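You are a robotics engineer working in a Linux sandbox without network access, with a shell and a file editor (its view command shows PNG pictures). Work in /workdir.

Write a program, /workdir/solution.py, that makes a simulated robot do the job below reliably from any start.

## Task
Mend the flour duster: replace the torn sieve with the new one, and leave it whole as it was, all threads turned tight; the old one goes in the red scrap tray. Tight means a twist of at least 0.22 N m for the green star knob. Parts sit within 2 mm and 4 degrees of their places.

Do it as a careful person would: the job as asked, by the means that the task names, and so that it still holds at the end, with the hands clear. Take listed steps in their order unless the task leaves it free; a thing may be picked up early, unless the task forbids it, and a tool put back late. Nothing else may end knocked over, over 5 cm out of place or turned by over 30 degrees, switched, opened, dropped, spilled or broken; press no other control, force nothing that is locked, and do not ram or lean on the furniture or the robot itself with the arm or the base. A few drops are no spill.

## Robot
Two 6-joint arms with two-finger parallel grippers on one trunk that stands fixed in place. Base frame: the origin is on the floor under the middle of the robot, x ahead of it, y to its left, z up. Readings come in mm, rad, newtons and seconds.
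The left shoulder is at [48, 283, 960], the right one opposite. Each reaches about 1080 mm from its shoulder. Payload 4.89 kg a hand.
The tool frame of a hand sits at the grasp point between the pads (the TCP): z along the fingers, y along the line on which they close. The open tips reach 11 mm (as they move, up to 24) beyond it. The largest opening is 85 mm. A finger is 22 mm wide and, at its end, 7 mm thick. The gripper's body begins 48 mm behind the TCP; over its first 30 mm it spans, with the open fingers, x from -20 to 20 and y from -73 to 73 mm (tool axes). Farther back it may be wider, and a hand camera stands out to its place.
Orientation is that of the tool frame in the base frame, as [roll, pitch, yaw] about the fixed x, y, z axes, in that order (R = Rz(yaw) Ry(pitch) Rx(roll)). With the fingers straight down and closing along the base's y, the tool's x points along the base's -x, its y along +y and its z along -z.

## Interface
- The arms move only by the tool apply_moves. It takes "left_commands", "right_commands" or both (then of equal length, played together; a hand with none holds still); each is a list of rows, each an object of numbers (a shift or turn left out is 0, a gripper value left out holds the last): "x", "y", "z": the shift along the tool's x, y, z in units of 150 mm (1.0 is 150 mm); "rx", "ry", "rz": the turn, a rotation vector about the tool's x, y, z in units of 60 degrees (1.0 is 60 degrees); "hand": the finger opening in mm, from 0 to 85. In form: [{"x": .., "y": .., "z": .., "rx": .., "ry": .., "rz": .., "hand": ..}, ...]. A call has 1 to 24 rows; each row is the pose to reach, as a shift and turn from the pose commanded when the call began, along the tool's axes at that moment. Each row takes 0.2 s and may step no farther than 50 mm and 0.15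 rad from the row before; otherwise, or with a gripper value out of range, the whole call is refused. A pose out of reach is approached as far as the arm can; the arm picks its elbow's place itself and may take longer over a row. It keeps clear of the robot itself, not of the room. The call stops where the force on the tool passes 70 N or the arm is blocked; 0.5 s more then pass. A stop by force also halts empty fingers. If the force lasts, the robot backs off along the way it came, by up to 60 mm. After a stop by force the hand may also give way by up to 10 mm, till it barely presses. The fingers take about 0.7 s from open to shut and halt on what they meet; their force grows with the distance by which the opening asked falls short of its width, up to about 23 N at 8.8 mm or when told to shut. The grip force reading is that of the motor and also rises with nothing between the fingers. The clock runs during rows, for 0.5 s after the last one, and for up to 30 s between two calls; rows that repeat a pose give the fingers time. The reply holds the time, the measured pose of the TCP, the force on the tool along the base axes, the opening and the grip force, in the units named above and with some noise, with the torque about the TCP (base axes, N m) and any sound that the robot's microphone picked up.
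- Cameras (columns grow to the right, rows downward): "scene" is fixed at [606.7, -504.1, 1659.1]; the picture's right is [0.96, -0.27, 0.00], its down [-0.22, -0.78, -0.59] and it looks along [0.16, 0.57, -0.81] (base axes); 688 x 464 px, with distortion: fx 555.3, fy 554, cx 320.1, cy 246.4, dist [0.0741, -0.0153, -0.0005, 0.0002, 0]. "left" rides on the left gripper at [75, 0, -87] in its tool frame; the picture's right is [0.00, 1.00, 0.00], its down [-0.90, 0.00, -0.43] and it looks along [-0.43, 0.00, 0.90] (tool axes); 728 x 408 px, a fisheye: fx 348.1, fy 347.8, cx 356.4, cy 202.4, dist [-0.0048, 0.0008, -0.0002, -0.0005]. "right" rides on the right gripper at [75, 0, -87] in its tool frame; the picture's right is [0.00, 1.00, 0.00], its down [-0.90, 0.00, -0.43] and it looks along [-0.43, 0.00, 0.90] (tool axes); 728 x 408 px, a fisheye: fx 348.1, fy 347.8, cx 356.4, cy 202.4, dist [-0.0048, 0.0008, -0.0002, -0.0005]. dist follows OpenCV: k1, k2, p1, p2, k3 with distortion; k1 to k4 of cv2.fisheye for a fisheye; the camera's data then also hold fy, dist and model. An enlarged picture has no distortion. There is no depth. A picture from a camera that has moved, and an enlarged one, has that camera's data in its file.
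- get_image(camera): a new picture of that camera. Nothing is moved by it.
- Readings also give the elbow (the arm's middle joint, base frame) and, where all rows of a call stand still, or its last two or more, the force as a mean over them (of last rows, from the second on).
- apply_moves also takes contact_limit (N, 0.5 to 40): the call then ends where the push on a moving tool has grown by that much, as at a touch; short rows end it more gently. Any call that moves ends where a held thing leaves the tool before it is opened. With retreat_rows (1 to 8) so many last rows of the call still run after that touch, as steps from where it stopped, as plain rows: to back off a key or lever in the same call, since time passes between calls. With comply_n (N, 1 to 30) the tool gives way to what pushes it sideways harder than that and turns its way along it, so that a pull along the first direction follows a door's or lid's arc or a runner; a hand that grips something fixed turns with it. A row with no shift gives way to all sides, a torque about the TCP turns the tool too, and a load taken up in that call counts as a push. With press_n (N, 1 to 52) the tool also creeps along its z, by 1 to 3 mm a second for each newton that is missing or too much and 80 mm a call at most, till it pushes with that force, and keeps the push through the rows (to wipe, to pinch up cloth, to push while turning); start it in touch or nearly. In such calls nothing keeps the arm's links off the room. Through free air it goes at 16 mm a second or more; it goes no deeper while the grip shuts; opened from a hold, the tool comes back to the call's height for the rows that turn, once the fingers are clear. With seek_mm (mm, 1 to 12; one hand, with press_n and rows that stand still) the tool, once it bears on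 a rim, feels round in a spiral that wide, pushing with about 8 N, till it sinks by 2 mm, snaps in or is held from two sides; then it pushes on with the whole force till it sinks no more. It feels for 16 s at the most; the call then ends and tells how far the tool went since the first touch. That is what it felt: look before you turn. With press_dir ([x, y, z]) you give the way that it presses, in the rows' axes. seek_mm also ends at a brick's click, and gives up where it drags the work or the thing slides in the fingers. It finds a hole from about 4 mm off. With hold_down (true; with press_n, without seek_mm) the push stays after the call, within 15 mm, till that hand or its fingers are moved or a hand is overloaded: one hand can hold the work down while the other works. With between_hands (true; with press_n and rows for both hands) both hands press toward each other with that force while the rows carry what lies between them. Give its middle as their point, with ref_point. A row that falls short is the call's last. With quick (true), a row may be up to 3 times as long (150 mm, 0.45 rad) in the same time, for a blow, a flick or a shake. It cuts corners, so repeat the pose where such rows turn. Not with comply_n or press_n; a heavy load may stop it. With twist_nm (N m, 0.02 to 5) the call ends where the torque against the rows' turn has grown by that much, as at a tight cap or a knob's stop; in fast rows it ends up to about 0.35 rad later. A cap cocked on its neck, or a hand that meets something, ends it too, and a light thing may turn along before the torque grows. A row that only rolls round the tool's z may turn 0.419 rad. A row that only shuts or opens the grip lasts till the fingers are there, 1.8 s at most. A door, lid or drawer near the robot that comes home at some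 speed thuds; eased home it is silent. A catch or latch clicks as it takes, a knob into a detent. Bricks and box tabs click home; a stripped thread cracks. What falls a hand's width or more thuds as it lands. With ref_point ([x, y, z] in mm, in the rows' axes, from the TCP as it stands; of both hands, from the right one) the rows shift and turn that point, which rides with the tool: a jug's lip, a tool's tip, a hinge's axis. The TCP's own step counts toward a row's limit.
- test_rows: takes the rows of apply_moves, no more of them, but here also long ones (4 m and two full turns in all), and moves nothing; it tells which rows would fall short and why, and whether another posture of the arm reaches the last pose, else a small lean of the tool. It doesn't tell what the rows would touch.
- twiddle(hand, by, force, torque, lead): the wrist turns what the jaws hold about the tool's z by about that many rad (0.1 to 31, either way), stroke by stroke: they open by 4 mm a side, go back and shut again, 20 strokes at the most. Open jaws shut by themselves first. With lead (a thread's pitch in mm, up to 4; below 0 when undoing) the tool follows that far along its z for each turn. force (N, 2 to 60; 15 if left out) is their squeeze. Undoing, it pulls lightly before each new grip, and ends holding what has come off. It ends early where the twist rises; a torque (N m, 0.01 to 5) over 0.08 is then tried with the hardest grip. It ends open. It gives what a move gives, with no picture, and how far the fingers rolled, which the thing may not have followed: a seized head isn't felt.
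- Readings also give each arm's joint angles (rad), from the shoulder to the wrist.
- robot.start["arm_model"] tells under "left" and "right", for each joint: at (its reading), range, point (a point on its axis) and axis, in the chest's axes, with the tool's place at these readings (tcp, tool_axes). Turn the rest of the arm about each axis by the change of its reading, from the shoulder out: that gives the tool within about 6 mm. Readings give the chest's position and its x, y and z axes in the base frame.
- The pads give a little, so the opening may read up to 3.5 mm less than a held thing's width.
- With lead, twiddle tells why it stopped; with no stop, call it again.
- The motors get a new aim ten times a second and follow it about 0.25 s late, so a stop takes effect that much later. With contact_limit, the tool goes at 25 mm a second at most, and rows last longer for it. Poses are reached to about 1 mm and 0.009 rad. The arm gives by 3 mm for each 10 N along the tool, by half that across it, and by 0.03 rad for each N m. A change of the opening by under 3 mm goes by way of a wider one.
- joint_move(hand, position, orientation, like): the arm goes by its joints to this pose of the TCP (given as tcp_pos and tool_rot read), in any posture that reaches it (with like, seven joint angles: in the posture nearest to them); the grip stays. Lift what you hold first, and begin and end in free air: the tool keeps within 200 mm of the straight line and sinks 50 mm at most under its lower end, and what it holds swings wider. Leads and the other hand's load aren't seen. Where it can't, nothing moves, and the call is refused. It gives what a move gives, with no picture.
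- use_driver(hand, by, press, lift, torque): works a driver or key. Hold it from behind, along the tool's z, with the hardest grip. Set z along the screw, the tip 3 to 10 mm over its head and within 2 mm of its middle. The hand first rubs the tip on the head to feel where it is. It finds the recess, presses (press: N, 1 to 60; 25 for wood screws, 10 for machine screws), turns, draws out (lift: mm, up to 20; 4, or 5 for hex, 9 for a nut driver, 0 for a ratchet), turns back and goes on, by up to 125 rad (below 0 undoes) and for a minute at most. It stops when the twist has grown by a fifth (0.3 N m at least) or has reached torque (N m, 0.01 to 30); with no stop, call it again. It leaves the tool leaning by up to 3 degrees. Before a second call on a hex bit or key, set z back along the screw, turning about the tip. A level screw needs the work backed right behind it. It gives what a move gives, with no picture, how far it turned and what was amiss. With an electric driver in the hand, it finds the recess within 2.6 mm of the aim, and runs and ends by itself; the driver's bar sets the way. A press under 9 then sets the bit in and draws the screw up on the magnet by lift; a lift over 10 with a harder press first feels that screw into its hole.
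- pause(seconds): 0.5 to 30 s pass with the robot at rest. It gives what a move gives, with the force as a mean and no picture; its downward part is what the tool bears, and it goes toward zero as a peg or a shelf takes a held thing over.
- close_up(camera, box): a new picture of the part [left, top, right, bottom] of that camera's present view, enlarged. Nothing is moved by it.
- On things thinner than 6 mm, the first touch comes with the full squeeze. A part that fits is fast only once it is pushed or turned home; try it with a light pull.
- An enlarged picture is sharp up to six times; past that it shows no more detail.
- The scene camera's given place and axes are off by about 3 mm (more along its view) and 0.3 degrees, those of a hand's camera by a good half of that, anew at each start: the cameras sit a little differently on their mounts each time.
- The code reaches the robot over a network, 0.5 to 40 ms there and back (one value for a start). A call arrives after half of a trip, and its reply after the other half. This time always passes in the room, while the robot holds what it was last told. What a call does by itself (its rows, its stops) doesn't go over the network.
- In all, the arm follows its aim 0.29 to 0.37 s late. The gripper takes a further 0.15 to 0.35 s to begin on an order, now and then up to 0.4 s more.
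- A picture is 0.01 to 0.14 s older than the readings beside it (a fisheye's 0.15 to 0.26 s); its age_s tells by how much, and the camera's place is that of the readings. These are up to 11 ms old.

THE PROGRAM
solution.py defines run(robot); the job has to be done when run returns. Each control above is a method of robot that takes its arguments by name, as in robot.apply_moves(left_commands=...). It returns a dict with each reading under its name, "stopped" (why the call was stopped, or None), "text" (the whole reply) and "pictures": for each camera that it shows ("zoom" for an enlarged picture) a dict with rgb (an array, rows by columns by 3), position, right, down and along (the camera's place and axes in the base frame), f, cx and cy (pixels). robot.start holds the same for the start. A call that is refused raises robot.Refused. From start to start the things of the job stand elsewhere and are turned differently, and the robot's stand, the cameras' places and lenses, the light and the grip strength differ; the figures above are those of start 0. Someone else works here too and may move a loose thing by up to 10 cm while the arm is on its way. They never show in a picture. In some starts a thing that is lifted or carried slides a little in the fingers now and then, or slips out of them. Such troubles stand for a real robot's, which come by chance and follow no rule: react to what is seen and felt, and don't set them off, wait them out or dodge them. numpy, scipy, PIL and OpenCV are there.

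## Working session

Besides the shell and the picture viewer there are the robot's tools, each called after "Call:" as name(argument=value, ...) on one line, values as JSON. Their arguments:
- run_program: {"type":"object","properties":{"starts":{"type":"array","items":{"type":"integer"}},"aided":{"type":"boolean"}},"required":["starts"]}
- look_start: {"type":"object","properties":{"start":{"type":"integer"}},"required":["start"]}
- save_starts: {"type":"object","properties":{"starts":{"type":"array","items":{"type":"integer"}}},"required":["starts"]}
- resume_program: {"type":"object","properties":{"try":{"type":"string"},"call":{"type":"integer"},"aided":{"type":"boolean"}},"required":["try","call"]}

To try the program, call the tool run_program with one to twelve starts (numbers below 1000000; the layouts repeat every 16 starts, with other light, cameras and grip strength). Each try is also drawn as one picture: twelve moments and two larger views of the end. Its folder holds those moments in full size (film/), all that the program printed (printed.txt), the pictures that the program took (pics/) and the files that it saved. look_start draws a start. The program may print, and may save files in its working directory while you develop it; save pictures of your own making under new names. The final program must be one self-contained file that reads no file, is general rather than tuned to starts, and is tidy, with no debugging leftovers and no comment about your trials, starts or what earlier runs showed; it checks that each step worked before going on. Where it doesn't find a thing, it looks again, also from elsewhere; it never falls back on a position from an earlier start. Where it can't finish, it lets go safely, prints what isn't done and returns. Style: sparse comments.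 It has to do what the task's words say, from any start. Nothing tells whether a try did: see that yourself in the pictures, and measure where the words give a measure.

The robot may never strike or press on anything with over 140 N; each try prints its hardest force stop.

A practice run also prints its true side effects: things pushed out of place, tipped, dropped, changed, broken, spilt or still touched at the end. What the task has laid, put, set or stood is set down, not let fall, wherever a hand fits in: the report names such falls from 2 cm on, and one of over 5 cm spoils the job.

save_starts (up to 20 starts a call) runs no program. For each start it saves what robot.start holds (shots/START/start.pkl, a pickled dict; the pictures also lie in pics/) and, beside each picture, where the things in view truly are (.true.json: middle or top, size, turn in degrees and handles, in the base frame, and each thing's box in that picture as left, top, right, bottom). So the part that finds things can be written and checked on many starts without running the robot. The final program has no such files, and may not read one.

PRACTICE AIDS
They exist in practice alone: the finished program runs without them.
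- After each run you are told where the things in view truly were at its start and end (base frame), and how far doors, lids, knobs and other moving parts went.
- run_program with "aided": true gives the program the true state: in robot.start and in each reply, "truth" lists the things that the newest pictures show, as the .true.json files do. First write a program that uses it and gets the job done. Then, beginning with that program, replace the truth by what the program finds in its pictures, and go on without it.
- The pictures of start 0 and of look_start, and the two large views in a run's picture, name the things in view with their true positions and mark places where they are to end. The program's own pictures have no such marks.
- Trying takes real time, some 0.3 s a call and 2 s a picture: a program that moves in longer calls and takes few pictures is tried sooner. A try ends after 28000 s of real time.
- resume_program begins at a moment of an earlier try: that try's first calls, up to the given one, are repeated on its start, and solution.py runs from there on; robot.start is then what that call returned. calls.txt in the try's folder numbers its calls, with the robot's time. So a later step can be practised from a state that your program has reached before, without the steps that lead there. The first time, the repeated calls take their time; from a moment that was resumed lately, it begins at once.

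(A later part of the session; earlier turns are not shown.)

Call:
run_program(starts=[16,17,18,19,20,21,22,24,25,27,28,44], aided=true)

```text
start 16: the program ran to its end; ended at 520 s after 343 calls; force stops 0; side effects: none; picture: runs/030_start16/film.png
truly, at the start (base frame, mm): flour duster middle [776.0, 133.0, 821.0], turned -129.0 degrees; new sieve middle [701.0, -68.0, 759.0], turned -72.0 degrees; duster cover middle [780.0, 129.0, 863.0], turned -129.0 degrees; green star knob middle [780.0, 129.0, 889.0], turned -129.0 degrees; red scrap tray top [873.0, -173.0, 753.0], turned -90.0 degrees
truly, at the end (base frame, mm): flour duster middle [776.0, 133.0, 821.0], turned -129.0 degrees; new sieve middle [780.0, 129.0, 827.0], turned -168.0 degrees; brush rotor middle [789.0, 327.0, 765.0], turned -105.0 degrees; duster cover middle [710.0, -203.0, 763.0], turned 122.0 degrees; green star knob middle [720.0, 290.0, 763.0], turned 14.0 degrees; torn sieve middle [874.0, -189.0, 763.0], turned -124.0 degrees; red scrap tray top [873.0, -173.0, 753.0], turned -90.0 degrees; yellow parts board middle [795.0, 48.0, 745.0], turned -90.0 degrees; flour duster leaflet middle [1111.0, 80.0, 873.0], turned -88.0 degrees; red scrap tray middle [873.0, -173.0, 762.0], turned -90.0 degrees
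DROP cover out 1 -> r 44 z 123 tilt 33
Trouble: injected
DROP torn sieve out 1 -> r 130 z 14 tilt 5
Trouble: injected
DROP new sieve in 3 -> r 142 z 14 tilt 5
Trouble: injected
DROP rotor in 2 -> r 197 z 15 tilt 180
                               ~~~~~~~~~~~~^^^^^^^^^^^^^^^^^^
  File "solution.py", line 1176, in attempt
    return action(*arguments)
  File "solution.py", line 1162, in put_on
    yaw = self.bring_over(part, foot, under)
  File "solution.py", line 900, in bring_over
    arm.move(*arm.held.pose(self.base + over, yaw))
    ~~~~~~~~^^^^^^^^^^^^^^^^^^^^^^^^^^^^^^^^^^^^^^^
  File "solution.py", line 1291, in _move
    if t['tilt'] > 120 and part is not KNOB: raise RuntimeError('upside down')
                                             ^^^^^^^^^^^^^^^^^^^^^^^^^^^^^^^^^
RuntimeError: upside down

start 17: the program ran to its end; ended at 642 s after 352 calls; force stops 0; side effects: none; picture: runs/030_start17/film.png
truly, at the start (base frame, mm): flour duster middle [817.0, 107.0, 821.0], turned -119.0 degrees; new sieve middle [705.0, -219.0, 759.0], turned 111.0 degrees; duster cover middle [821.0, 105.0, 863.0], turned -119.0 degrees; green star knob middle [821.0, 105.0, 889.0], turned -119.0 degrees; red scrap tray top [920.0, -190.0, 753.0], turned -90.0 degrees
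truly, at the end (base frame, mm): flour duster middle [816.0, 107.0, 821.0], turned -119.0 degrees; new sieve middle [705.0, -219.0, 759.0], turned 111.0 degrees; brush rotor middle [806.0, 77.0, 854.0], turned -120.0 degrees; duster cover middle [892.0, 305.0, 763.0], turned 167.0 degrees; green star knob middle [761.0, 266.0, 763.0], turned 22.0 degrees; torn sieve middle [821.0, 105.0, 827.0], turned -119.0 degrees; red scrap tray top [920.0, -190.0, 753.0], turned -90.0 degrees
DROP cover out 1 -> r 16 z 142 tilt 32
Trouble: injected
DROP rotor out 2 -> r 31 z 104 tilt 40
Trouble: injected
Trouble: the rotor is not to be seen
Trouble: the rotor is not to be seen
Trouble: the rotor is not to be seen
Trouble: the rotor is not to be seen
Trouble: the rotor is not to be seen
Trouble: the rotor is not to be seen
Trouble: the rotor is not to be seen
Trouble: the rotor is not to be seen
Not done: take the rotor out; put the torn sieve in the tray; put the new sieve in; put the rotor back; put the cover back; screw the knob on; tighten the knob; check that the torn sieve lies in the tray

start 18: the program ran to its end; ended at 1040 s after 660 calls; force stops 0; side effects: none; picture: runs/030_start18/film.png
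truly, at the start (base frame, mm): flour duster middle [772.0, 149.0, 821.0], turned -59.0 degrees; new sieve middle [672.0, -56.0, 759.0], turned -120.0 degrees; duster cover middle [776.0, 152.0, 863.0], turned -59.0 degrees; green star knob middle [776.0, 152.0, 889.0], turned -59.0 degrees; red scrap tray top [878.0, -131.0, 753.0], turned -90.0 degrees; yellow parts board middle [797.0, 89.0, 745.0], turned -90.0 degrees
truly, at the end (base frame, mm): flour duster middle [772.0, 149.0, 821.0], turned -59.0 degrees; new sieve middle [777.0, 152.0, 827.0], turned 155.0 degrees; brush rotor middle [782.0, 160.0, 837.0], turned 60.0 degrees; duster cover middle [779.0, 196.0, 874.0], turned -140.0 degrees; green star knob middle [716.0, 312.0, 763.0], turned 85.0 degrees; torn sieve middle [882.0, -148.0, 763.0], turned -139.0 degrees; red scrap tray top [878.0, -131.0, 753.0], turned -90.0 degrees
DROP cover out 1 -> r 44 z 123 tilt 33
Trouble: injected
DROP rotor out 2 -> r 30 z 106 tilt 33
Trouble: injected
Trouble: the rotor is not to be seen
Trouble: the rotor is not to be seen
Trouble: the rotor is not to be seen
DROP torn sieve out 1 -> r 125 z 14 tilt 5
Trouble: injected
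DROP new sieve in 0 -> r 141 z 14 tilt 5
Trouble: injected
Trouble: no free place for the new sieve
DROP rotor in 0 -> r 150 z 15 tilt 0
Trouble: injected
DROP cover in 3 -> r 44 z 124 tilt 33
Trouble: injected
Trouble: the left arm stopped: out of reach
Trouble: no arm reaches that far
Trouble: the duster is not to be seen
Trouble: the duster is not to be seen
Trouble: the left arm stopped: out of reach
Trouble: the left arm stopped: out of reach
Trouble: the duster is not to be seen
Trouble: the duster is not to be seen
Not done: put the cover back; screw the knob on; tighten the knob; check that the torn sieve lies in the tray

start 19: the program ran to its end; ended at 572 s after 325 calls; force stops 0; side effects: none; picture: runs/030_start19/film.png
truly, at the start (base frame, mm): flour duster middle [839.0, 115.0, 821.0], turned -47.0 degrees; new sieve middle [769.0, -178.0, 759.0], turned -77.0 degrees; duster cover middle [843.0, 118.0, 863.0], turned -47.0 degrees; green star knob middle [843.0, 118.0, 889.0], turned -47.0 degrees; red scrap tray top [925.0, -125.0, 753.0], turned -90.0 degrees
truly, at the end (base frame, mm): flour duster middle [839.0, 115.0, 821.0], turned -47.0 degrees; new sieve middle [769.0, -178.0, 759.0], turned -77.0 degrees; brush rotor middle [780.0, 371.0, 765.0], turned -47.0 degrees; duster cover middle [913.0, 318.0, 763.0], turned -46.0 degrees; green star knob middle [783.0, 278.0, 763.0], turned 94.0 degrees; torn sieve middle [928.0, -148.0, 763.0], turned -67.0 degrees; red scrap tray top [925.0, -127.0, 753.0], turned -89.0 degrees
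DROP torn sieve out 1 -> r 111 z 37 tilt 36
Trouble: injected
Trouble: the left arm stopped: out of reach
Trouble: the torn sieve is not to be seen
Trouble: the torn sieve is not to be seen
Trouble: the left arm stopped: out of reach
Trouble: the left arm stopped: out of reach
Trouble: the left arm stopped: out of reach
Trouble: the torn sieve is not to be seen
Not done: put the torn sieve in the tray; put the new sieve in; put the rotor back; put the cover back; screw the knob on; tighten the knob; check that the torn sieve lies in the tray

start 20: the program ran to its end; ended at 303 s after 174 calls; force stops 0; side effects: none; picture: runs/030_start20/film.png
truly, at the start (base frame, mm): flour duster middle [739.0, 117.0, 821.0], turned -66.0 degrees; new sieve middle [669.0, -175.0, 759.0], turned 158.0 degrees; duster cover middle [744.0, 120.0, 863.0], turned -66.0 degrees; green star knob middle [744.0, 120.0, 889.0], turned -66.0 degrees; red scrap tray top [866.0, -155.0, 753.0], turned -90.0 degrees
truly, at the end (base frame, mm): flour duster middle [739.0, 117.0, 821.0], turned -66.0 degrees; new sieve middle [669.0, -175.0, 759.0], turned 158.0 degrees; brush rotor middle [779.0, 136.0, 854.0], turned -47.0 degrees; duster cover middle [814.0, 330.0, 763.0], turned -142.0 degrees; green star knob middle [683.0, 279.0, 763.0], turned 69.0 degrees; torn sieve middle [744.0, 119.0, 827.0], turned -66.0 degrees; red scrap tray top [866.0, -155.0, 753.0], turned -90.0 degrees; yellow parts board middle [786.0, 65.0, 745.0], turned -90.0 degrees; flour duster leaflet middle [1082.0, 138.0, 873.0], turned -87.0 degrees; red scrap tray middle [866.0, -155.0, 762.0], turned -90.0 degrees
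DROP cover out 2 -> r 45 z 123 tilt 33
Trouble: injected
Trouble: no free place for the cover
DROP rotor out 1 -> r 39 z 104 tilt 142
      ~~~~~~~~~~~~^^^^^^^^^^^^^^^^^^
  File "solution.py", line 1176, in attempt
    return action(*arguments)
  File "solution.py", line 1111, in take_off
    self.set_down(self.left, spot)
    ~~~~~~~~~~~~~^^^^^^^^^^^^^^^^^
  File "solution.py", line 829, in set_down
    arm.move(self.gate(arm, pos, height, rot), rot)
    ~~~~~~~~^^^^^^^^^^^^^^^^^^^^^^^^^^^^^^^^^^^^^^^
  File "solution.py", line 1291, in _move
    if t['tilt'] > 120 and part is not KNOB: raise RuntimeError('upside down')
                                             ^^^^^^^^^^^^^^^^^^^^^^^^^^^^^^^^^
RuntimeError: upside down

start 21: the program ran to its end; ended at 218 s after 136 calls; force stops 0; side effects: none; picture: runs/030_start21/film.png
truly, at the start (base frame, mm): flour duster middle [841.0, 251.0, 821.0], turned -137.0 degrees; new sieve middle [766.0, 22.0, 759.0], turned -110.0 degrees; duster cover middle [845.0, 247.0, 863.0], turned -137.0 degrees; green star knob middle [845.0, 247.0, 889.0], turned -137.0 degrees; red scrap tray top [920.0, -56.0, 753.0], turned -91.0 degrees
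truly, at the end (base frame, mm): flour duster middle [841.0, 251.0, 821.0], turned -137.0 degrees; new sieve middle [766.0, 22.0, 759.0], turned -110.0 degrees; brush rotor middle [770.0, 323.0, 766.0], turned -133.0 degrees; duster cover middle [910.0, 443.0, 763.0], turned -137.0 degrees; green star knob middle [784.0, 406.0, 763.0], turned 23.0 degrees; torn sieve middle [845.0, 247.0, 827.0], turned -137.0 degrees; red scrap tray top [920.0, -56.0, 753.0], turned -91.0 degrees; yellow parts board middle [843.0, 165.0, 745.0], turned -91.0 degrees; flour duster leaflet middle [1171.0, 275.0, 873.0], turned -93.0 degrees
DROP rotor out 2 -> r 107 z 16 tilt 177
      ~~~~~~~~~~~~^^^^^^^^^^^^^^^^^^
  File "solution.py", line 1176, in attempt
    return action(*arguments)
  File "solution.py", line 1111, in take_off
    self.set_down(self.left, spot)
    ~~~~~~~~~~~~~^^^^^^^^^^^^^^^^^
  File "solution.py", line 829, in set_down
    arm.move(self.gate(arm, pos, height, rot), rot)
    ~~~~~~~~^^^^^^^^^^^^^^^^^^^^^^^^^^^^^^^^^^^^^^^
  File "solution.py", line 1291, in _move
    if t['tilt'] > 120 and part is not KNOB: raise RuntimeError('upside down')
                                             ^^^^^^^^^^^^^^^^^^^^^^^^^^^^^^^^^
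RuntimeError: upside down

start 22: the program ran to its end; ended at 1348 s after 829 calls; force stops 0; side effects: none; picture: runs/030_start22/film.png
truly, at the start (base frame, mm): flour duster middle [785.0, 261.0, 821.0], turned -81.0 degrees; new sieve middle [696.0, 72.0, 759.0], turned 103.0 degrees; duster cover middle [791.0, 262.0, 863.0], turned -81.0 degrees; green star knob middle [791.0, 262.0, 889.0], turned -81.0 degrees; red scrap tray top [868.0, 64.0, 753.0], turned -91.0 degrees; yellow parts board middle [791.0, 285.0, 745.0], turned -91.0 degrees
truly, at the end (base frame, mm): flour duster middle [785.0, 261.0, 821.0], turned -81.0 degrees; duster cover middle [791.0, 262.0, 863.0], turned -36.0 degrees; green star knob middle [791.0, 262.0, 889.0], turned -111.0 degrees; torn sieve middle [868.0, 80.0, 763.0], turned -126.0 degrees; red scrap tray top [867.0, 64.0, 753.0], turned -91.0 degrees
DROP rotor out 0 -> r 10 z 87 tilt 0
Trouble: injected
DROP torn sieve out 2 -> r 176 z 24 tilt 12
Trouble: injected
Trouble: the torn sieve found no level place to rest
Trouble: no free place for the torn sieve
Trouble: no free place for the torn sieve
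DROP new sieve in 2 -> r 142 z 14 tilt 5
Trouble: injected
DROP rotor in 3 -> r 21 z 95 tilt 39
Trouble: injected
Trouble: the left arm stopped: out of reach
Trouble: the rotor is not on its seat
Trouble: the rotor is not on its seat
DROP cover in 1 -> r 85 z 59 tilt 74
Trouble: injected
Trouble: the cover is not on its seat
Trouble: the left arm stopped: stopped in row 1 (left hand): the held thing left the tool; the commanded pose is now the measured one
DROP knob in 1 -> r 288 z 13 tilt 180
Trouble: injected
Trouble: the left arm stopped: stopped in row 9 (left hand): the held thing left the tool; the commanded pose is now the measured one
The duster is mended.

start 24: the program ran to its end; ended at 537 s after 319 calls; force stops 0; side effects: none; picture: runs/030_start24/film.png
truly, at the start (base frame, mm): flour duster middle [732.0, 216.0, 821.0], turned -73.0 degrees; new sieve middle [689.0, -79.0, 759.0], turned -39.0 degrees; duster cover middle [737.0, 217.0, 863.0], turned -73.0 degrees; green star knob middle [737.0, 217.0, 889.0], turned -73.0 degrees; red scrap tray top [875.0, -25.0, 753.0], turned -90.0 degrees
truly, at the end (base frame, mm): flour duster middle [732.0, 215.0, 821.0], turned -73.0 degrees; new sieve middle [689.0, -79.0, 759.0], turned -39.0 degrees; brush rotor middle [676.0, 468.0, 765.0], turned -74.0 degrees; duster cover middle [807.0, 417.0, 763.0], turned -74.0 degrees; green star knob middle [677.0, 377.0, 763.0], turned 73.0 degrees; torn sieve middle [879.0, -47.0, 763.0], turned -46.0 degrees; red scrap tray top [876.0, -27.0, 753.0], turned -90.0 degrees
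DROP torn sieve out 1 -> r 115 z 33 tilt 28
Trouble: injected
Trouble: the torn sieve is not where it was
Trouble: the torn sieve is not to be seen
Trouble: the left arm stopped: out of reach
Trouble: the left arm stopped: out of reach
Trouble: the left arm stopped: out of reach
Trouble: the left arm stopped: out of reach
Trouble: the left arm stopped: out of reach
Not done: put the torn sieve in the tray; put the new sieve in; put the rotor back; put the cover back; screw the knob on; tighten the knob; check that the torn sieve lies in the tray

start 25: the program ran to its end; ended at 1173 s after 734 calls; force stops 0; side effects: none; picture: runs/030_start25/film.png
truly, at the start (base frame, mm): flour duster middle [826.0, 305.0, 821.0], turned -94.0 degrees; new sieve middle [670.0, 146.0, 759.0], turned -88.0 degrees; duster cover middle [831.0, 305.0, 863.0], turned -94.0 degrees; green star knob middle [831.0, 305.0, 889.0], turned -94.0 degrees; red scrap tray top [875.0, 25.0, 753.0], turned -90.0 degrees; yellow parts board middle [795.0, 245.0, 745.0], turned -90.0 degrees
truly, at the end (base frame, mm): flour duster middle [826.0, 305.0, 821.0], turned -94.0 degrees; new sieve middle [831.0, 305.0, 827.0], turned 167.0 degrees; brush rotor middle [839.0, 310.0, 837.0], turned 33.0 degrees; duster cover middle [843.0, 483.0, 763.0], turned 94.0 degrees; green star knob middle [716.0, 9.0, 763.0], turned -7.0 degrees; torn sieve middle [875.0, 42.0, 763.0], turned -94.0 degrees; red scrap tray top [875.0, 25.0, 753.0], turned -90.0 degrees; yellow parts board middle [795.0, 245.0, 745.0], turned -90.0 degrees; flour duster leaflet middle [1108.0, 220.0, 873.0], turned -92.0 degrees; red scrap tray middle [875.0, 25.0, 762.0], turned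 -90.0 degrees
DROP knob out 0 -> r 32 z 129 tilt 90
Trouble: injected
Trouble: the left arm stopped: stopped in row 1 (left hand): the held thing left the tool; the commanded pose is now the measured one
Trouble: the left arm stopped: stopped in row 5 (left hand): the held thing left the tool; the commanded pose is now the measured one
DROP cover out 1 -> r 96 z 57 tilt 62
Trouble: injected
DROP rotor out 1 -> r 19 z 98 tilt 36
Trouble: injected
Trouble: the rotor is not to be seen
Trouble: the rotor is not to be seen
Trouble: the rotor is not to be seen
DROP new sieve in 1 -> r 120 z 14 tilt 5
Trouble: injected
Trouble: the duster is not to be seen
Trouble: the duster is not to be seen
Trouble: the fingers missed the rotor
Trouble: the left arm stopped: stopped in row 3 (left hand): the held thing left the tool; the commanded pose is now the measured one
DROP cover in 3 -> r 179 z 13 tilt 180
                               ~~~~~~~~~~~~^^^^^^^^^^^^^^^^^^
  File "solution.py", line 1176, in attempt
    return action(*arguments)
  File "solution.py", line 1162, in put_on
    yaw = self.bring_over(part, foot, under)
  File "solution.py", line 900, in bring_over
    arm.move(*arm.held.pose(self.base + over, yaw))
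    ~~~~~~~~^^^^^^^^^^^^^^^^^^^^^^^^^^^^^^^^^^^^^^^
  File "solution.py", line 1291, in _move
    if t['tilt'] > 120 and part is not KNOB: raise RuntimeError('upside down')
                                             ^^^^^^^^^^^^^^^^^^^^^^^^^^^^^^^^^
RuntimeError: upside down

start 27: the program ran to its end; ended at 727 s after 503 calls; force stops 0; side effects: none; picture: runs/030_start27/film.png
truly, at the start (base frame, mm): flour duster middle [767.0, 272.0, 821.0], turned -80.0 degrees; new sieve middle [667.0, -73.0, 759.0], turned 57.0 degrees; duster cover middle [772.0, 273.0, 863.0], turned -80.0 degrees; green star knob middle [772.0, 273.0, 889.0], turned -80.0 degrees; red scrap tray top [881.0, -47.0, 753.0], turned -90.0 degrees
truly, at the end (base frame, mm): flour duster middle [767.0, 273.0, 821.0], turned -80.0 degrees; new sieve middle [773.0, 273.0, 827.0], turned -17.0 degrees; brush rotor middle [781.0, 280.0, 837.0], turned 40.0 degrees; duster cover middle [814.0, 155.0, 768.0], turned -98.0 degrees; green star knob middle [769.0, 473.0, 763.0], turned 76.0 degrees; torn sieve middle [884.0, -31.0, 763.0], turned -103.0 degrees; red scrap tray top [881.0, -47.0, 753.0], turned -90.0 degrees
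DROP cover out 0 -> r 1 z 113 tilt 0
Trouble: injected
DROP rotor out 0 -> r 10 z 87 tilt 0
Trouble: injected
DROP new sieve in 1 -> r 126 z 14 tilt 5
Trouble: injected
DROP rotor in 0 -> r 114 z 15 tilt 0
Trouble: injected
DROP cover in 2 -> r 121 z 36 tilt 28
Trouble: injected
Trouble: the cover is not where it was
Trouble: the fingers missed the cover
Trouble: the left arm stopped: out of reach
Trouble: the left arm stopped: out of reach
Trouble: the left arm stopped: out of reach
Trouble: the left arm stopped: out of reach
Trouble: the left arm stopped: out of reach
Trouble: the left arm stopped: out of reach
Not done: put the cover back; screw the knob on; tighten the knob; check that the torn sieve lies in the tray

start 28: the program ran to its end; ended at 535 s after 289 calls; force stops 0; side effects: none; picture: runs/030_start28/film.png
truly, at the start (base frame, mm): flour duster middle [896.0, 314.0, 821.0], turned -110.0 degrees; new sieve middle [783.0, 24.0, 759.0], turned -168.0 degrees; duster cover middle [901.0, 312.0, 863.0], turned -110.0 degrees; green star knob middle [901.0, 312.0, 889.0], turned -110.0 degrees; red scrap tray top [973.0, 16.0, 753.0], turned -90.0 degrees
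truly, at the end (base frame, mm): flour duster middle [896.0, 314.0, 821.0], turned -110.0 degrees; new sieve middle [783.0, 24.0, 759.0], turned -168.0 degrees; brush rotor middle [889.0, 323.0, 837.0], turned -117.0 degrees; duster cover middle [954.0, 506.0, 763.0], turned 117.0 degrees; green star knob middle [841.0, 472.0, 763.0], turned 48.0 degrees; torn sieve middle [901.0, 312.0, 827.0], turned -110.0 degrees; red scrap tray top [973.0, 16.0, 753.0], turned -90.0 degrees; yellow parts board middle [891.0, 235.0, 745.0], turned -90.0 degrees; flour duster leaflet middle [1217.0, 229.0, 873.0], turned -94.0 degrees; red scrap tray middle [973.0, 16.0, 762.0], turned -90.0 degrees
DROP cover out 1 -> r 44 z 123 tilt 33
Trouble: injected
Trouble: the left arm stopped: out of reach
Trouble: the left arm stopped: out of reach
Trouble: the duster is not to be seen
Trouble: the left arm stopped: out of reach
Trouble: no free place for the cover
DROP rotor out 1 -> r 17 z 87 tilt 148
      ~~~~~~~~~~~~^^^^^^^^^^^^^^^^^^
  File "solution.py", line 1176, in attempt
    return action(*arguments)
  File "solution.py", line 1111, in take_off
    self.set_down(self.left, spot)
    ~~~~~~~~~~~~~^^^^^^^^^^^^^^^^^
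  File "solution.py", line 829, in set_down
    arm.move(self.gate(arm, pos, height, rot), rot)
    ~~~~~~~~^^^^^^^^^^^^^^^^^^^^^^^^^^^^^^^^^^^^^^^
  File "solution.py", line 1291, in _move
    if t['tilt'] > 120 and part is not KNOB: raise RuntimeError('upside down')
                                             ^^^^^^^^^^^^^^^^^^^^^^^^^^^^^^^^^
RuntimeError: upside down

start 44: the program ran to its end; ended at 506 s after 254 calls; force stops 0; side effects: none; picture: runs/030_start44/film.png
truly, at the start (base frame, mm): flour duster middle [896.0, 314.0, 821.0], turned -110.0 degrees; new sieve middle [783.0, 24.0, 759.0], turned -168.0 degrees; duster cover middle [901.0, 312.0, 863.0], turned -110.0 degrees; green star knob middle [901.0, 312.0, 889.0], turned -110.0 degrees; red scrap tray top [973.0, 16.0, 753.0], turned -90.0 degrees
truly, at the end (base frame, mm): flour duster middle [896.0, 314.0, 821.0], turned -110.0 degrees; new sieve middle [783.0, 24.0, 759.0], turned -168.0 degrees; brush rotor middle [898.0, 303.0, 837.0], turned -110.0 degrees; duster cover middle [909.0, 356.0, 873.0], turned -105.0 degrees; green star knob middle [841.0, 471.0, 763.0], turned 48.0 degrees; torn sieve middle [901.0, 312.0, 827.0], turned -110.0 degrees; red scrap tray top [973.0, 16.0, 753.0], turned -90.0 degrees
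DROP cover out 1 -> r 45 z 123 tilt 33
Trouble: injected
Trouble: the left arm stopped: out of reach
Trouble: the left arm stopped: out of reach
Trouble: the duster is not to be seen
Trouble: the left arm stopped: out of reach
Trouble: the left arm stopped: out of reach
Trouble: the left arm stopped: out of reach
Trouble: the duster is not to be seen
Trouble: the left arm stopped: out of reach
Not done: take the cover off; take the rotor out; put the torn sieve in the tray; put the new sieve in; put the rotor back; put the cover back; screw the knob on; tighten the knob; check that the torn sieve lies in the tray
```

```bash
cd /workdir; ls; ls dev; wc -l dev/core.py dev/core_v3.py; ls runs | tail -30
```

```text
dev
pics
runs
shots
solution.py
start0
build.py
core.py
core_v1.py
core_v2.py
core_v3.py
dbg.py
e1.py
e2.py
e3.py
e4.py
e5.py
e6.py
geo.py
hub.py
inject.py
lib0.py
mont.py
recs.py
resume.py
slides.py
stats.py
vis0.py
  1210 dev/core.py
  1129 dev/core_v3.py
  2339 total
028_start50
028_start51
028_start52
028_start53
028_start54
028_start55
029_start0
029_start1
029_start16
029_start17
029_start18
029_start19
029_start2
029_start20
029_start22
029_start23
029_start24
029_start3
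030_start16
030_start17
030_start18
030_start19
030_start20
030_start21
030_start22
030_start24
030_start25
030_start27
030_start28
030_start44
```

```bash
cd /workdir; sed -n 1,420p dev/core.py
```

```text
"""Mends the flour duster: strips it, scraps the torn sieve and builds it up with the new one.

Lengths are in mm and angles in rad. A part's place is the middle of its underside, its "foot".
"""
from collections import namedtuple

import cv2
import numpy as np
from scipy.ndimage import gaussian_filter1d
from scipy.optimize import least_squares, minimize
from scipy.spatial.transform import Rotation

UP = np.array([0.0, 0.0, 1.0])

# seat: foot above the mat when built in; grip: TCP above the foot; width: where it is gripped;
# rings: round edges as (radius, height); marks: bands as (colour, inner, outer radius, height),
# the first of them in the colour of the hub.
Part = namedtuple('Part', 'name seat grip width radius rings marks')
SIEVE_RINGS = ((11, 18), (5.3, 18), (55, 12), (48.5, 12))
KNOB = Part('knob', 126, 26, 41, 21, ((7.8, 27.7),),
            (('green', 10, 17, 27), ('bare', 30, 40, 15)))
COVER = Part('cover', 100, 33, 34, 61, ((17, 26), (5.3, 26), (61, 8.2)),
             (('dark', 7, 15, 26), ('pale', 42, 58, 8), ('bare', 65, 71, 8)))
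ROTOR = Part('rotor', 71, 46, 22, 47, ((11, 31), (5.3, 31)),
             (('dark', 5, 10, 31), ('bare', 24, 42, 20), ('bare', 50, 56, 20)))
TORN = Part('torn sieve', 68, 30, 22, 55, SIEVE_RINGS,
            (('slate', 49, 54, 12), ('tan', 18, 42, 3), ('not bare', 6, 10, 18)))
NEW = Part('new sieve', 68, 30, 22, 55, SIEVE_RINGS,
           (('blue', 49, 54, 12), ('not blue', 18, 42, 3), ('blue', 6, 10, 18)))

# First and last hue, least and most saturation.
COLOURS = {'green': (45, 92, 40, 255), 'blue': (98, 125, 90, 255), 'slate': (92, 125, 20, 105),
           'pale': (0, 179, 0, 75), 'red': (-12, 6, 70, 255), 'tan': (7, 40, 18, 255),
           'bare': (10, 36, 62, 255), 'greenish': (35, 92, 40, 255)}

POST_TOP = 142
POST_RINGS = ((3.05, POST_TOP), (59.5, 106), (56.8, 106))
BODY_RADIUS = 105
MAT_THICKNESS = 10
TRAY_SIZE, TRAY_HEIGHT, TRAY_FLOOR = (186, 140), 25, 3
STAR = 19.7  # the middle of the knob's star above its foot
HUB_MIDDLE = 7  # below the hub's top
STROKE = 12 * np.pi / 7  # six of the knob's seven lobes
PITCH = 1.25
FEED = PITCH * STROKE / (2 * np.pi)
SNUG, TIGHT = 0.13, 0.45  # N m
CLEARANCE = 28  # of a carried part over the post
PARKING = {KNOB: (-60, 160, 0), COVER: (70, 200, 0), ROTOR: (-70, 260, 0)}  # from the duster
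ATTEMPTS = 9
MOST_LEAN = 0.62

Fit = namedtuple('Fit', 'foot axis support')


class Mishap(Exception):
    """A step went wrong; another attempt may mend it."""


def norm(vector):
    return np.linalg.norm(vector, axis=-1)


def turn(rotvec):
    return Rotation.from_rotvec(rotvec).as_matrix()


def rotvec(matrix):
    return Rotation.from_matrix(matrix).as_rotvec()


def orient(yaw=0.0, tilt=0.0):
    """Fingers down, leaning by tilt toward the direction yaw."""
    return Rotation.from_euler('ZY', [yaw, -tilt]).as_matrix() @ np.diag([-1.0, 1.0, -1.0])


def heading(vector):
    return np.arctan2(vector[1], vector[0])


def wrapped(angle, period=2 * np.pi):
    return (angle + period / 2) % period - period / 2


def upright(axis):
    """The least rotation that brings UP onto axis."""
    return Rotation.align_vectors([axis], [UP])[0].as_matrix()


def spokes(axis, count):
    angles = np.arange(count) * 2 * np.pi / count
    return np.column_stack([np.cos(angles), np.sin(angles), 0 * angles]) @ upright(axis).T


def raised(rings, height):
    return tuple((radius, level + height) for radius, level in rings)


class View:
    """A hand camera's picture, with the pose of the hand that took it."""

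    def __init__(self, picture, arm):
        self.rgb = np.asarray(picture['rgb'], np.uint8)
        self.tone = np.sqrt(self.rgb.astype(np.float32) + 10)
        self.focal = np.array([picture['f'], picture.get('fy', picture['f'])])
        self.middle = np.array([picture['cx'], picture['cy']])
        self.dist = picture['dist'] if picture.get('model') == 'fisheye' else None
        axes = np.column_stack([picture['right'], picture['down'], picture['along']])
        self.given = np.array(picture['position'], float), turn(rotvec(axes))
        self.tcp, self.tool, self.opening = arm.pos, arm.rot, arm.opening
        self.screens, self.blurred = [], {}
        self.correct(arm.camera_fix)

    def correct(self, fix):
        position, axes = self.given
        self.pos, self.rot = position + axes @ fix[:3], axes @ turn(fix[3:] / 1000)

    def project(self, points):
        local = (points - self.pos) @ self.rot
        if self.dist is None:
            return local[..., :2] / np.maximum(local[..., 2:], 1e-3) * self.focal + self.middle
        radius = np.maximum(norm(local[..., :2]), 1e-9)
        angle = np.arctan2(radius, local[..., 2])
        angle = angle * (1 + sum(k * angle ** (2 * i + 2) for i, k in enumerate(self.dist)))
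        return local[..., :2] * (angle / radius)[..., None] * self.focal + self.middle

    def ray(self, pixel):
        flat = (np.asarray(pixel) - self.middle) / self.focal
        off = max(norm(flat), 1e-9)
        angle = np.arctan(off) if self.dist is None else off
        return self.rot @ np.append(flat / off * np.sin(angle), np.cos(angle))

    def sample(self, image, points, outside=np.nan):
        pixels = self.project(points).astype(np.float32)
        return cv2.remap(image, pixels[..., 0], pixels[..., 1], cv2.INTER_LINEAR,
                         borderValue=(outside,) * 3)

    def visible(self, points):
        """Whether points are in the picture and not behind the fingers or a screening disc."""
        pixels = self.project(points)
        seen = ((pixels > 2) & (pixels < np.array(self.rgb.shape[1::-1]) - 3)).all(-1)
        eye, sight = (self.pos - self.tcp) @ self.tool, (points - self.pos) @ self.tool
        wide = (self.opening / 85) ** 3
        tip = 26 - 11 * wide
        for face, first in ((20, 28), (13, 0), (0, 0), (-13, 0)):
            share = (face - eye[0]) / np.minimum(sight[..., 0], -1e-6)
            aside = np.abs(eye[1] + share * sight[..., 1]) - self.opening / 2
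            back = tip - eye[2] - share * sight[..., 2]
            outside = 13 + 0.45 * back + 3 * np.maximum(back - 46 + 22 * wide, 0)
            finger = (back > first) & (aside > -0.5 - 3 * wide) & (aside < outside)
            seen &= ~((share < 1) & (finger | (back > tip + 46)))
        for centre, radius in self.screens:
            share = (centre[2] - self.pos[2]) / (points[..., 2] - self.pos[2])
            crossing = self.pos + share[..., None] * (points - self.pos)
            seen &= ~((share < 1) & (norm(crossing - centre) < radius))
        return seen

    def colour(self, name):
        if name.startswith('not '):
            return 1 - self.colour(name[4:])
        hue, saturation, value = np.moveaxis(cv2.cvtColor(self.rgb, cv2.COLOR_RGB2HSV).astype(int), -1, 0)
        light = np.percentile(value, 75)
        mask = (value < 0.62 * light) & (saturation * value < 42 * light)
        if name != 'dark':
            first, last, dull, vivid = COLOURS[name]
            mask = (((hue - first) % 180 <= last - first) & (saturation >= dull)
                    & (saturation <= vivid) & ~(mask & (name in ('bare', 'pale'))))
        return mask.astype(np.float32)

    def edges(self, centre, axis, radius, window):
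        """Rays (camera axes) to the sharpest edge on each spoke of a ring; also the spokes seen."""
        out = spokes(axis, 72)
        out = out[self.visible(centre + radius * out)]
        if not len(out):
            return np.zeros((0, 3)), 0
        step = norm(centre - self.pos) / self.focal[0] / 2
        count = int(window / step) + 7
        radii = radius + step * np.arange(-count, count + 1)
        tones = self.sample(self.tone, centre + out[:, None] * radii[:, None])
        slope = np.nan_to_num(norm(gaussian_filter1d(tones, 2.5, axis=1, order=1)))[:, 5:-5]
        peak = np.clip(slope.argmax(1), 1, slope.shape[1] - 2)
        before, at, after = (slope[np.arange(len(out)), peak + i] for i in (-1, 0, 1))
        good = (at > 0.04) & (at >= before) & (at >= after)
        shift = 0.5 * (before - after) / np.minimum(before - 2 * at + after, -1e-9)
        points = centre + out * (radii[peak + 5] + step * shift)[:, None]
        return (points[good] - self.pos) @ self.rot, len(out)

    def misses(self, rays, centre, axis, radius):
        rays = rays @ self.rot.T
        points = self.pos + rays * ((centre - self.pos) @ axis / (rays @ axis))[:, None]
        return norm(points - centre) - radius

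    def contrast(self, rings, feet, axis, gap=0.9, count=36):
        """For each of the feet, how strongly the rings show there."""
        middle, score = feet.mean(0), np.zeros(len(feet))
        blur = round(0.44 * gap * self.focal[0] / norm(middle + axis * rings[0][1] - self.pos), 1)
        if blur not in self.blurred:
            self.blurred[blur] = cv2.GaussianBlur(self.tone, (0, 0), max(blur, 0.1))
        for radius, height in rings:
            out = spokes(axis, count)
            out = out[self.visible(middle + axis * height + radius * out)]
            if len(out):
                inner, outer = (self.sample(self.blurred[blur], feet[:, None] + axis * height + out * reach)
                                for reach in (radius - gap, radius + gap))
                score += np.minimum(np.nan_to_num(norm(outer - inner)), 2.0).sum(1)
        return score

    def search(self, rings, foot, axis, span, depth):
        """The foot near the given one at which the rings show the most contrast."""
        sight = foot + axis * rings[0][1] - self.pos
        steps = np.arange(-span, span + 0.1, 1.0)
        shifts = np.stack(np.meshgrid(steps, steps, [0.0]), -1).reshape(-1, 3) @ upright(axis).T
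        feet = np.concatenate([foot + shifts + sight / abs(sight @ axis) * far
                               for far in np.arange(-depth, depth + 0.1, 3.0)])
        return feet[self.contrast(rings, feet, axis).argmax()]

    def fit(self, rings, foot, axis=UP, span=6, depth=0, lean=False):
        """Fits rings on a common axis: sideways, in height if depth is given, in tilt if lean."""
        foot = self.search(rings, foot, axis, span, depth)
        free = 5 if lean else 3 if depth else 2
        for window in (4.0, 2.5, 1.5, 0.9) if lean else (1.5, 0.9):
            edges = [self.edges(foot + axis * height, axis, radius, window)[0]
                     for radius, height in rings]
            frame = upright(axis)

            def pose(change):
                change = np.pad(change, (0, 5 - free))
                tilted = turn(frame[:, :2] @ change[3:] / 50) @ axis
                return foot + frame @ change[:3] + (axis - tilted) * rings[0][1], tilted

            def misses(change):
                place, tilted = pose(change)
                return np.concatenate([0.05 * change] + [
                    self.misses(rays, place + tilted * height, tilted, radius)
                    for rays, (radius, height) in zip(edges, rings)])

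            foot, axis = pose(least_squares(misses, np.zeros(free), loss='cauchy',
                                            f_scale=window / 5).x)
        hits = spokes_seen = 0
        for radius, height in rings:
            rays, count = self.edges(foot + axis * height, axis, radius, 1.3)
            hits += np.sum(np.abs(self.misses(rays, foot + axis * height, axis, radius)) < 0.5)
            spokes_seen += count
        return Fit(foot, axis, hits / max(spokes_seen, 24 * len(rings)))

    def measure(self, part, foot, axis=UP, span=6):
        """Fits a part that should be near foot, in height and tilt too if need be."""
        fit = self.fit(part.rings, foot, axis, span)
        if fit.support < 0.65:
            free = self.fit(part.rings, foot, axis, span + 4, depth=9, lean=part.radius > 50)
            if free.support > fit.support + 0.15:
                return free
        return fit

    def rotor_angle(self, foot):
        """The direction of one of the rotor's three arms, from the edges of their top faces."""
        out = spokes(UP, 360)
        points = foot + 20.5 * UP + out[:, None] * np.arange(18.0, 44.0)[:, None]
        aside = np.cross(UP, out)[:, None]
        strips = [self.sample(self.tone, points + gap * aside) for gap in (-4.5, -2.2, 2.2, 4.5)]
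        left, inner, right = np.minimum(np.nan_to_num(norm(np.diff(strips, axis=0))), 2.0)
        score = ((left + right - 2 * inner) * self.visible(points)).mean(1).reshape(3, -1).sum(0)
        return np.radians(gaussian_filter1d(score, 1.5, mode='wrap').argmax())

    def knob_sight(self):
        """The ray to the largest green patch, and how far off a knob of that size would be."""
        mask = cv2.morphologyEx(self.colour('green').astype(np.uint8), cv2.MORPH_OPEN, np.ones((3, 3)))
        outlines = cv2.findContours(mask, cv2.RETR_EXTERNAL, cv2.CHAIN_APPROX_NONE)[0]
        if outlines:
            pixel, radius = cv2.minEnclosingCircle(max(outlines, key=cv2.contourArea))
            distance = KNOB.radius * self.focal[0] / radius
            if 100 < distance < 750:
                return self.ray(pixel), distance
        raise Mishap('no green knob in view')


def triangulate_knob(first, second):
    (one, distance), (other, _) = first.knob_sight(), second.knob_sight()
    rays = np.column_stack([one, -other])
    lengths = np.linalg.lstsq(rays, second.pos - first.pos, rcond=None)[0]
    if norm(rays @ lengths + first.pos - second.pos) > 10 or abs(lengths[0] / distance - 1) > 0.3:
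        raise Mishap('the two views of the knob disagree')
    return first.pos + one * lengths[0]


def leanings(*slants):
    """UP and, for each slant, axes that lean by so much all round."""
    return [UP] + [np.cos(slant) * UP + np.sin(slant) * out for slant in slants for out in spokes(UP, 10)]


def refine(cost, point, axis, rounds):
    """The least cost near this point and axis, with the point and the axis that give it."""
    pose = np.append(point, 18 * axis)
    result = minimize(lambda pose: cost(pose[:3], pose[3:] / norm(pose[3:])), pose, method='Nelder-Mead',
                      options={'initial_simplex': pose + 2 * np.eye(7, 6, -1), 'maxfev': rounds})
    return result.fun, result.x[:3], result.x[3:] / norm(result.x[3:])


def knob_pose(views):
    """The star's middle and the axis at which a drawing of the knob best covers the green."""
    scale = 110 / views[0].rgb.shape[1]
    greens = [cv2.resize(view.colour('greenish'), None, fx=scale, fy=scale, interpolation=cv2.INTER_AREA)
              for view in views]

    def mismatch(middle, axis):
        out, total = spokes(axis, 16), 0.0
        for view, green in zip(views, greens):
            drawing = np.zeros(green.shape, np.uint8)
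            metal = (7.8, [7.8], 0) if (view.pos - middle) @ axis > 0 else (5, [-STAR], 0)
            for radius, levels, shade in ((10, [-STAR, 0], 1), (19.4, [-7.7, 7.7], 1), metal):
                points = np.concatenate([middle + level * axis + radius * out for level in levels])
                corners = (16 * (scale * view.project(points) - 0.5)).astype(np.int32)
                cv2.fillConvexPoly(drawing, cv2.convexHull(corners), shade, shift=4)
            total += np.abs(drawing - green).sum() / green.sum()
        return total / len(views)

    middle = triangulate_knob(*views)
    tries = sorted((refine(mismatch, middle, axis, 70) for axis in [-UP, *leanings(0.8, 1.57)]),
                   key=lambda pose: pose[0])
    cost, middle, axis = min((refine(mismatch, *pose[1:], 300) for pose in tries[:4]), key=lambda pose: pose[0])
    dbg('knob pose', middle, axis, cost)
    if cost > 0.35:
        raise Mishap('the knob is partly hidden')
    return middle, axis


def hub_pose(views, part, near, base):
    """The middle and the axis of the hub of a part that lies askew; None if the views show none."""
    rings = raised(part.rings[:2], HUB_MIDDLE - part.rings[0][1])
    steps = np.arange(-120, 120, 2.0)
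    grid = np.stack(np.meshgrid(near[0] + steps, near[1] + steps, base[2] + np.arange(6, 170, 2.0)), -1)
    grid = grid.reshape(len(steps) ** 2, -1, 3)
    likeness = norm(grid[..., :2] - base[:2]) > 9
    likeness |= grid[..., 2] > base[2] + part.seat + part.rings[0][1]
    for view in views:
        blur = 0.4 * rings[0][0] * view.focal[0] / norm(view.pos - near)
        mask = cv2.GaussianBlur(view.colour(part.marks[0][0]), (0, 0), blur)
        likeness = likeness * (0.1 + view.sample(mask, grid, 0.0))
    middles = grid.reshape(-1, 3)[np.argsort(-likeness, axis=None)[:16000]]

    def facing(middle, axis):
        return [view for view in views if (view.pos - middle) @ axis > 0.15 * norm(view.pos - middle)]

    def dullness(middle, axis):
        return -sum(view.contrast(rings, middle[None], axis)[0] for view in facing(middle, axis))

    guesses = []
    for axis in leanings(0.4, 0.8, 1.2):
        score = sum((view.contrast(rings, middles, axis, 1.6, 12) for view in facing(middles[0], axis)),
                    np.zeros(len(middles)))
        guesses.append(refine(dullness, middles[score.argmax()], axis, 120))
    _, middle, axis = min(guesses, key=lambda pose: pose[0])
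    support = sorted([0, 0] + [view.fit(rings, middle, axis, 0).support for view in facing(middle, axis)])
    dbg('hub pose', middle - base, axis, _, np.array(support))
    return (middle, axis) if np.mean(support[-2:]) > 0.72 else None


def box_round(mask, bridge=1):
    """The least rectangle round the mask's largest patch, as a mask and as corners (row, column)."""
    mask = cv2.morphologyEx(mask.astype(np.uint8), cv2.MORPH_OPEN, np.ones((3, 3)))
    mask = cv2.morphologyEx(mask, cv2.MORPH_CLOSE, np.ones((bridge, bridge)))
    outlines = cv2.findContours(mask, cv2.RETR_EXTERNAL, cv2.CHAIN_APPROX_NONE)[0]
    if not outlines:
        raise Mishap('the picture does not show the work')
    largest = max(outlines, key=lambda points: cv2.contourArea(cv2.convexHull(points)))
    corners = cv2.boxPoints(cv2.minAreaRect(largest))
    return cv2.fillConvexPoly(0 * mask, corners.round().astype(np.int32), 1) > 0, corners[:, ::-1]


class Table:
    """A survey picture, laid out as a plan of the table round the duster."""
    CELL = 2.0

    def __init__(self, view, base):
        self.view, self.base = view, base
        view.screens = [(base + height * UP, radius) for height, radius in
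                        ((20, 92), (45, 72), (65, 62), (85, 62), (108, 64), (130, 20), (152, 24))]
        xs, ys = np.arange(-340, 300, self.CELL), np.arange(-580, 480, self.CELL)
        self.grid = base + np.stack(np.meshgrid(xs, ys, [0.0], indexing='ij'), -1)[:, :, 0]
        self.seen = {}
        self.taken = np.zeros(self.grid.shape[:2], bool)
        hue = cv2.cvtColor(view.sample(view.rgb, self.grid, 0), cv2.COLOR_RGB2HSV)[..., 0].astype(int)
        bare = self.plan('bare') > 0.5
        yellow = np.percentile(hue[bare & (norm(self.grid - base) < 190)], 60)
        self.mat, corners = box_round(bare & (np.abs(hue - yellow) <= 3))
        dbg('mat', yellow, (corners * self.CELL + self.grid[0, 0, :2]).round().tolist())

    def visible(self, height):
        if height not in self.seen:
            self.seen[height] = self.view.visible(self.grid + height * UP).astype(np.float32)
        return self.seen[height]

    def plan(self, colour, height=0):
        return self.view.sample(self.view.colour(colour), self.grid + height * UP, 0.0) * self.visible(height)

    def depth_in(self, region):
        padded = np.pad(region.astype(np.uint8), 1)
        return cv2.distanceTransform(padded, cv2.DIST_L2, 5)[1:-1, 1:-1] * self.CELL

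    def share(self, colour, inner, outer, height):
        """For each cell, the share of the visible band round it that has this colour."""
        steps = np.arange(-(outer // self.CELL), outer // self.CELL + 1) * self.CELL
        radius = np.hypot(*np.meshgrid(steps, steps))
        band = ((radius >= inner) & (radius <= outer)).astype(np.float32)
        return (cv2.filter2D(self.plan(colour, height), -1, band)
                / np.maximum(cv2.filter2D(self.visible(height), -1, band), 0.7 * band.sum()))

    def find(self, part):
        score = np.prod([self.share(*mark) for mark in part.marks], axis=0)
        score *= cv2.dilate(self.mat.astype(np.uint8), np.ones((111, 111)))
        score *= norm(self.grid - self.base) > BODY_RADIUS
        cell = np.unravel_index(score.argmax(), score.shape)
        dbg('find', part.name, self.grid[cell], score[cell])
        if score[cell] < 0.4:
            return None
        foot, sight = self.grid[cell], self.grid[cell] - self.view.pos
        return foot if self.mat[cell] else foot - MAT_THICKNESS * sight / sight[2]

    def tray(self):
        """The middle of the tray's floor and the direction of its long side."""
        bottom, top = (box_round(self.plan('red', height) > 0.5, 15)[0] for height in (0, TRAY_HEIGHT))
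```

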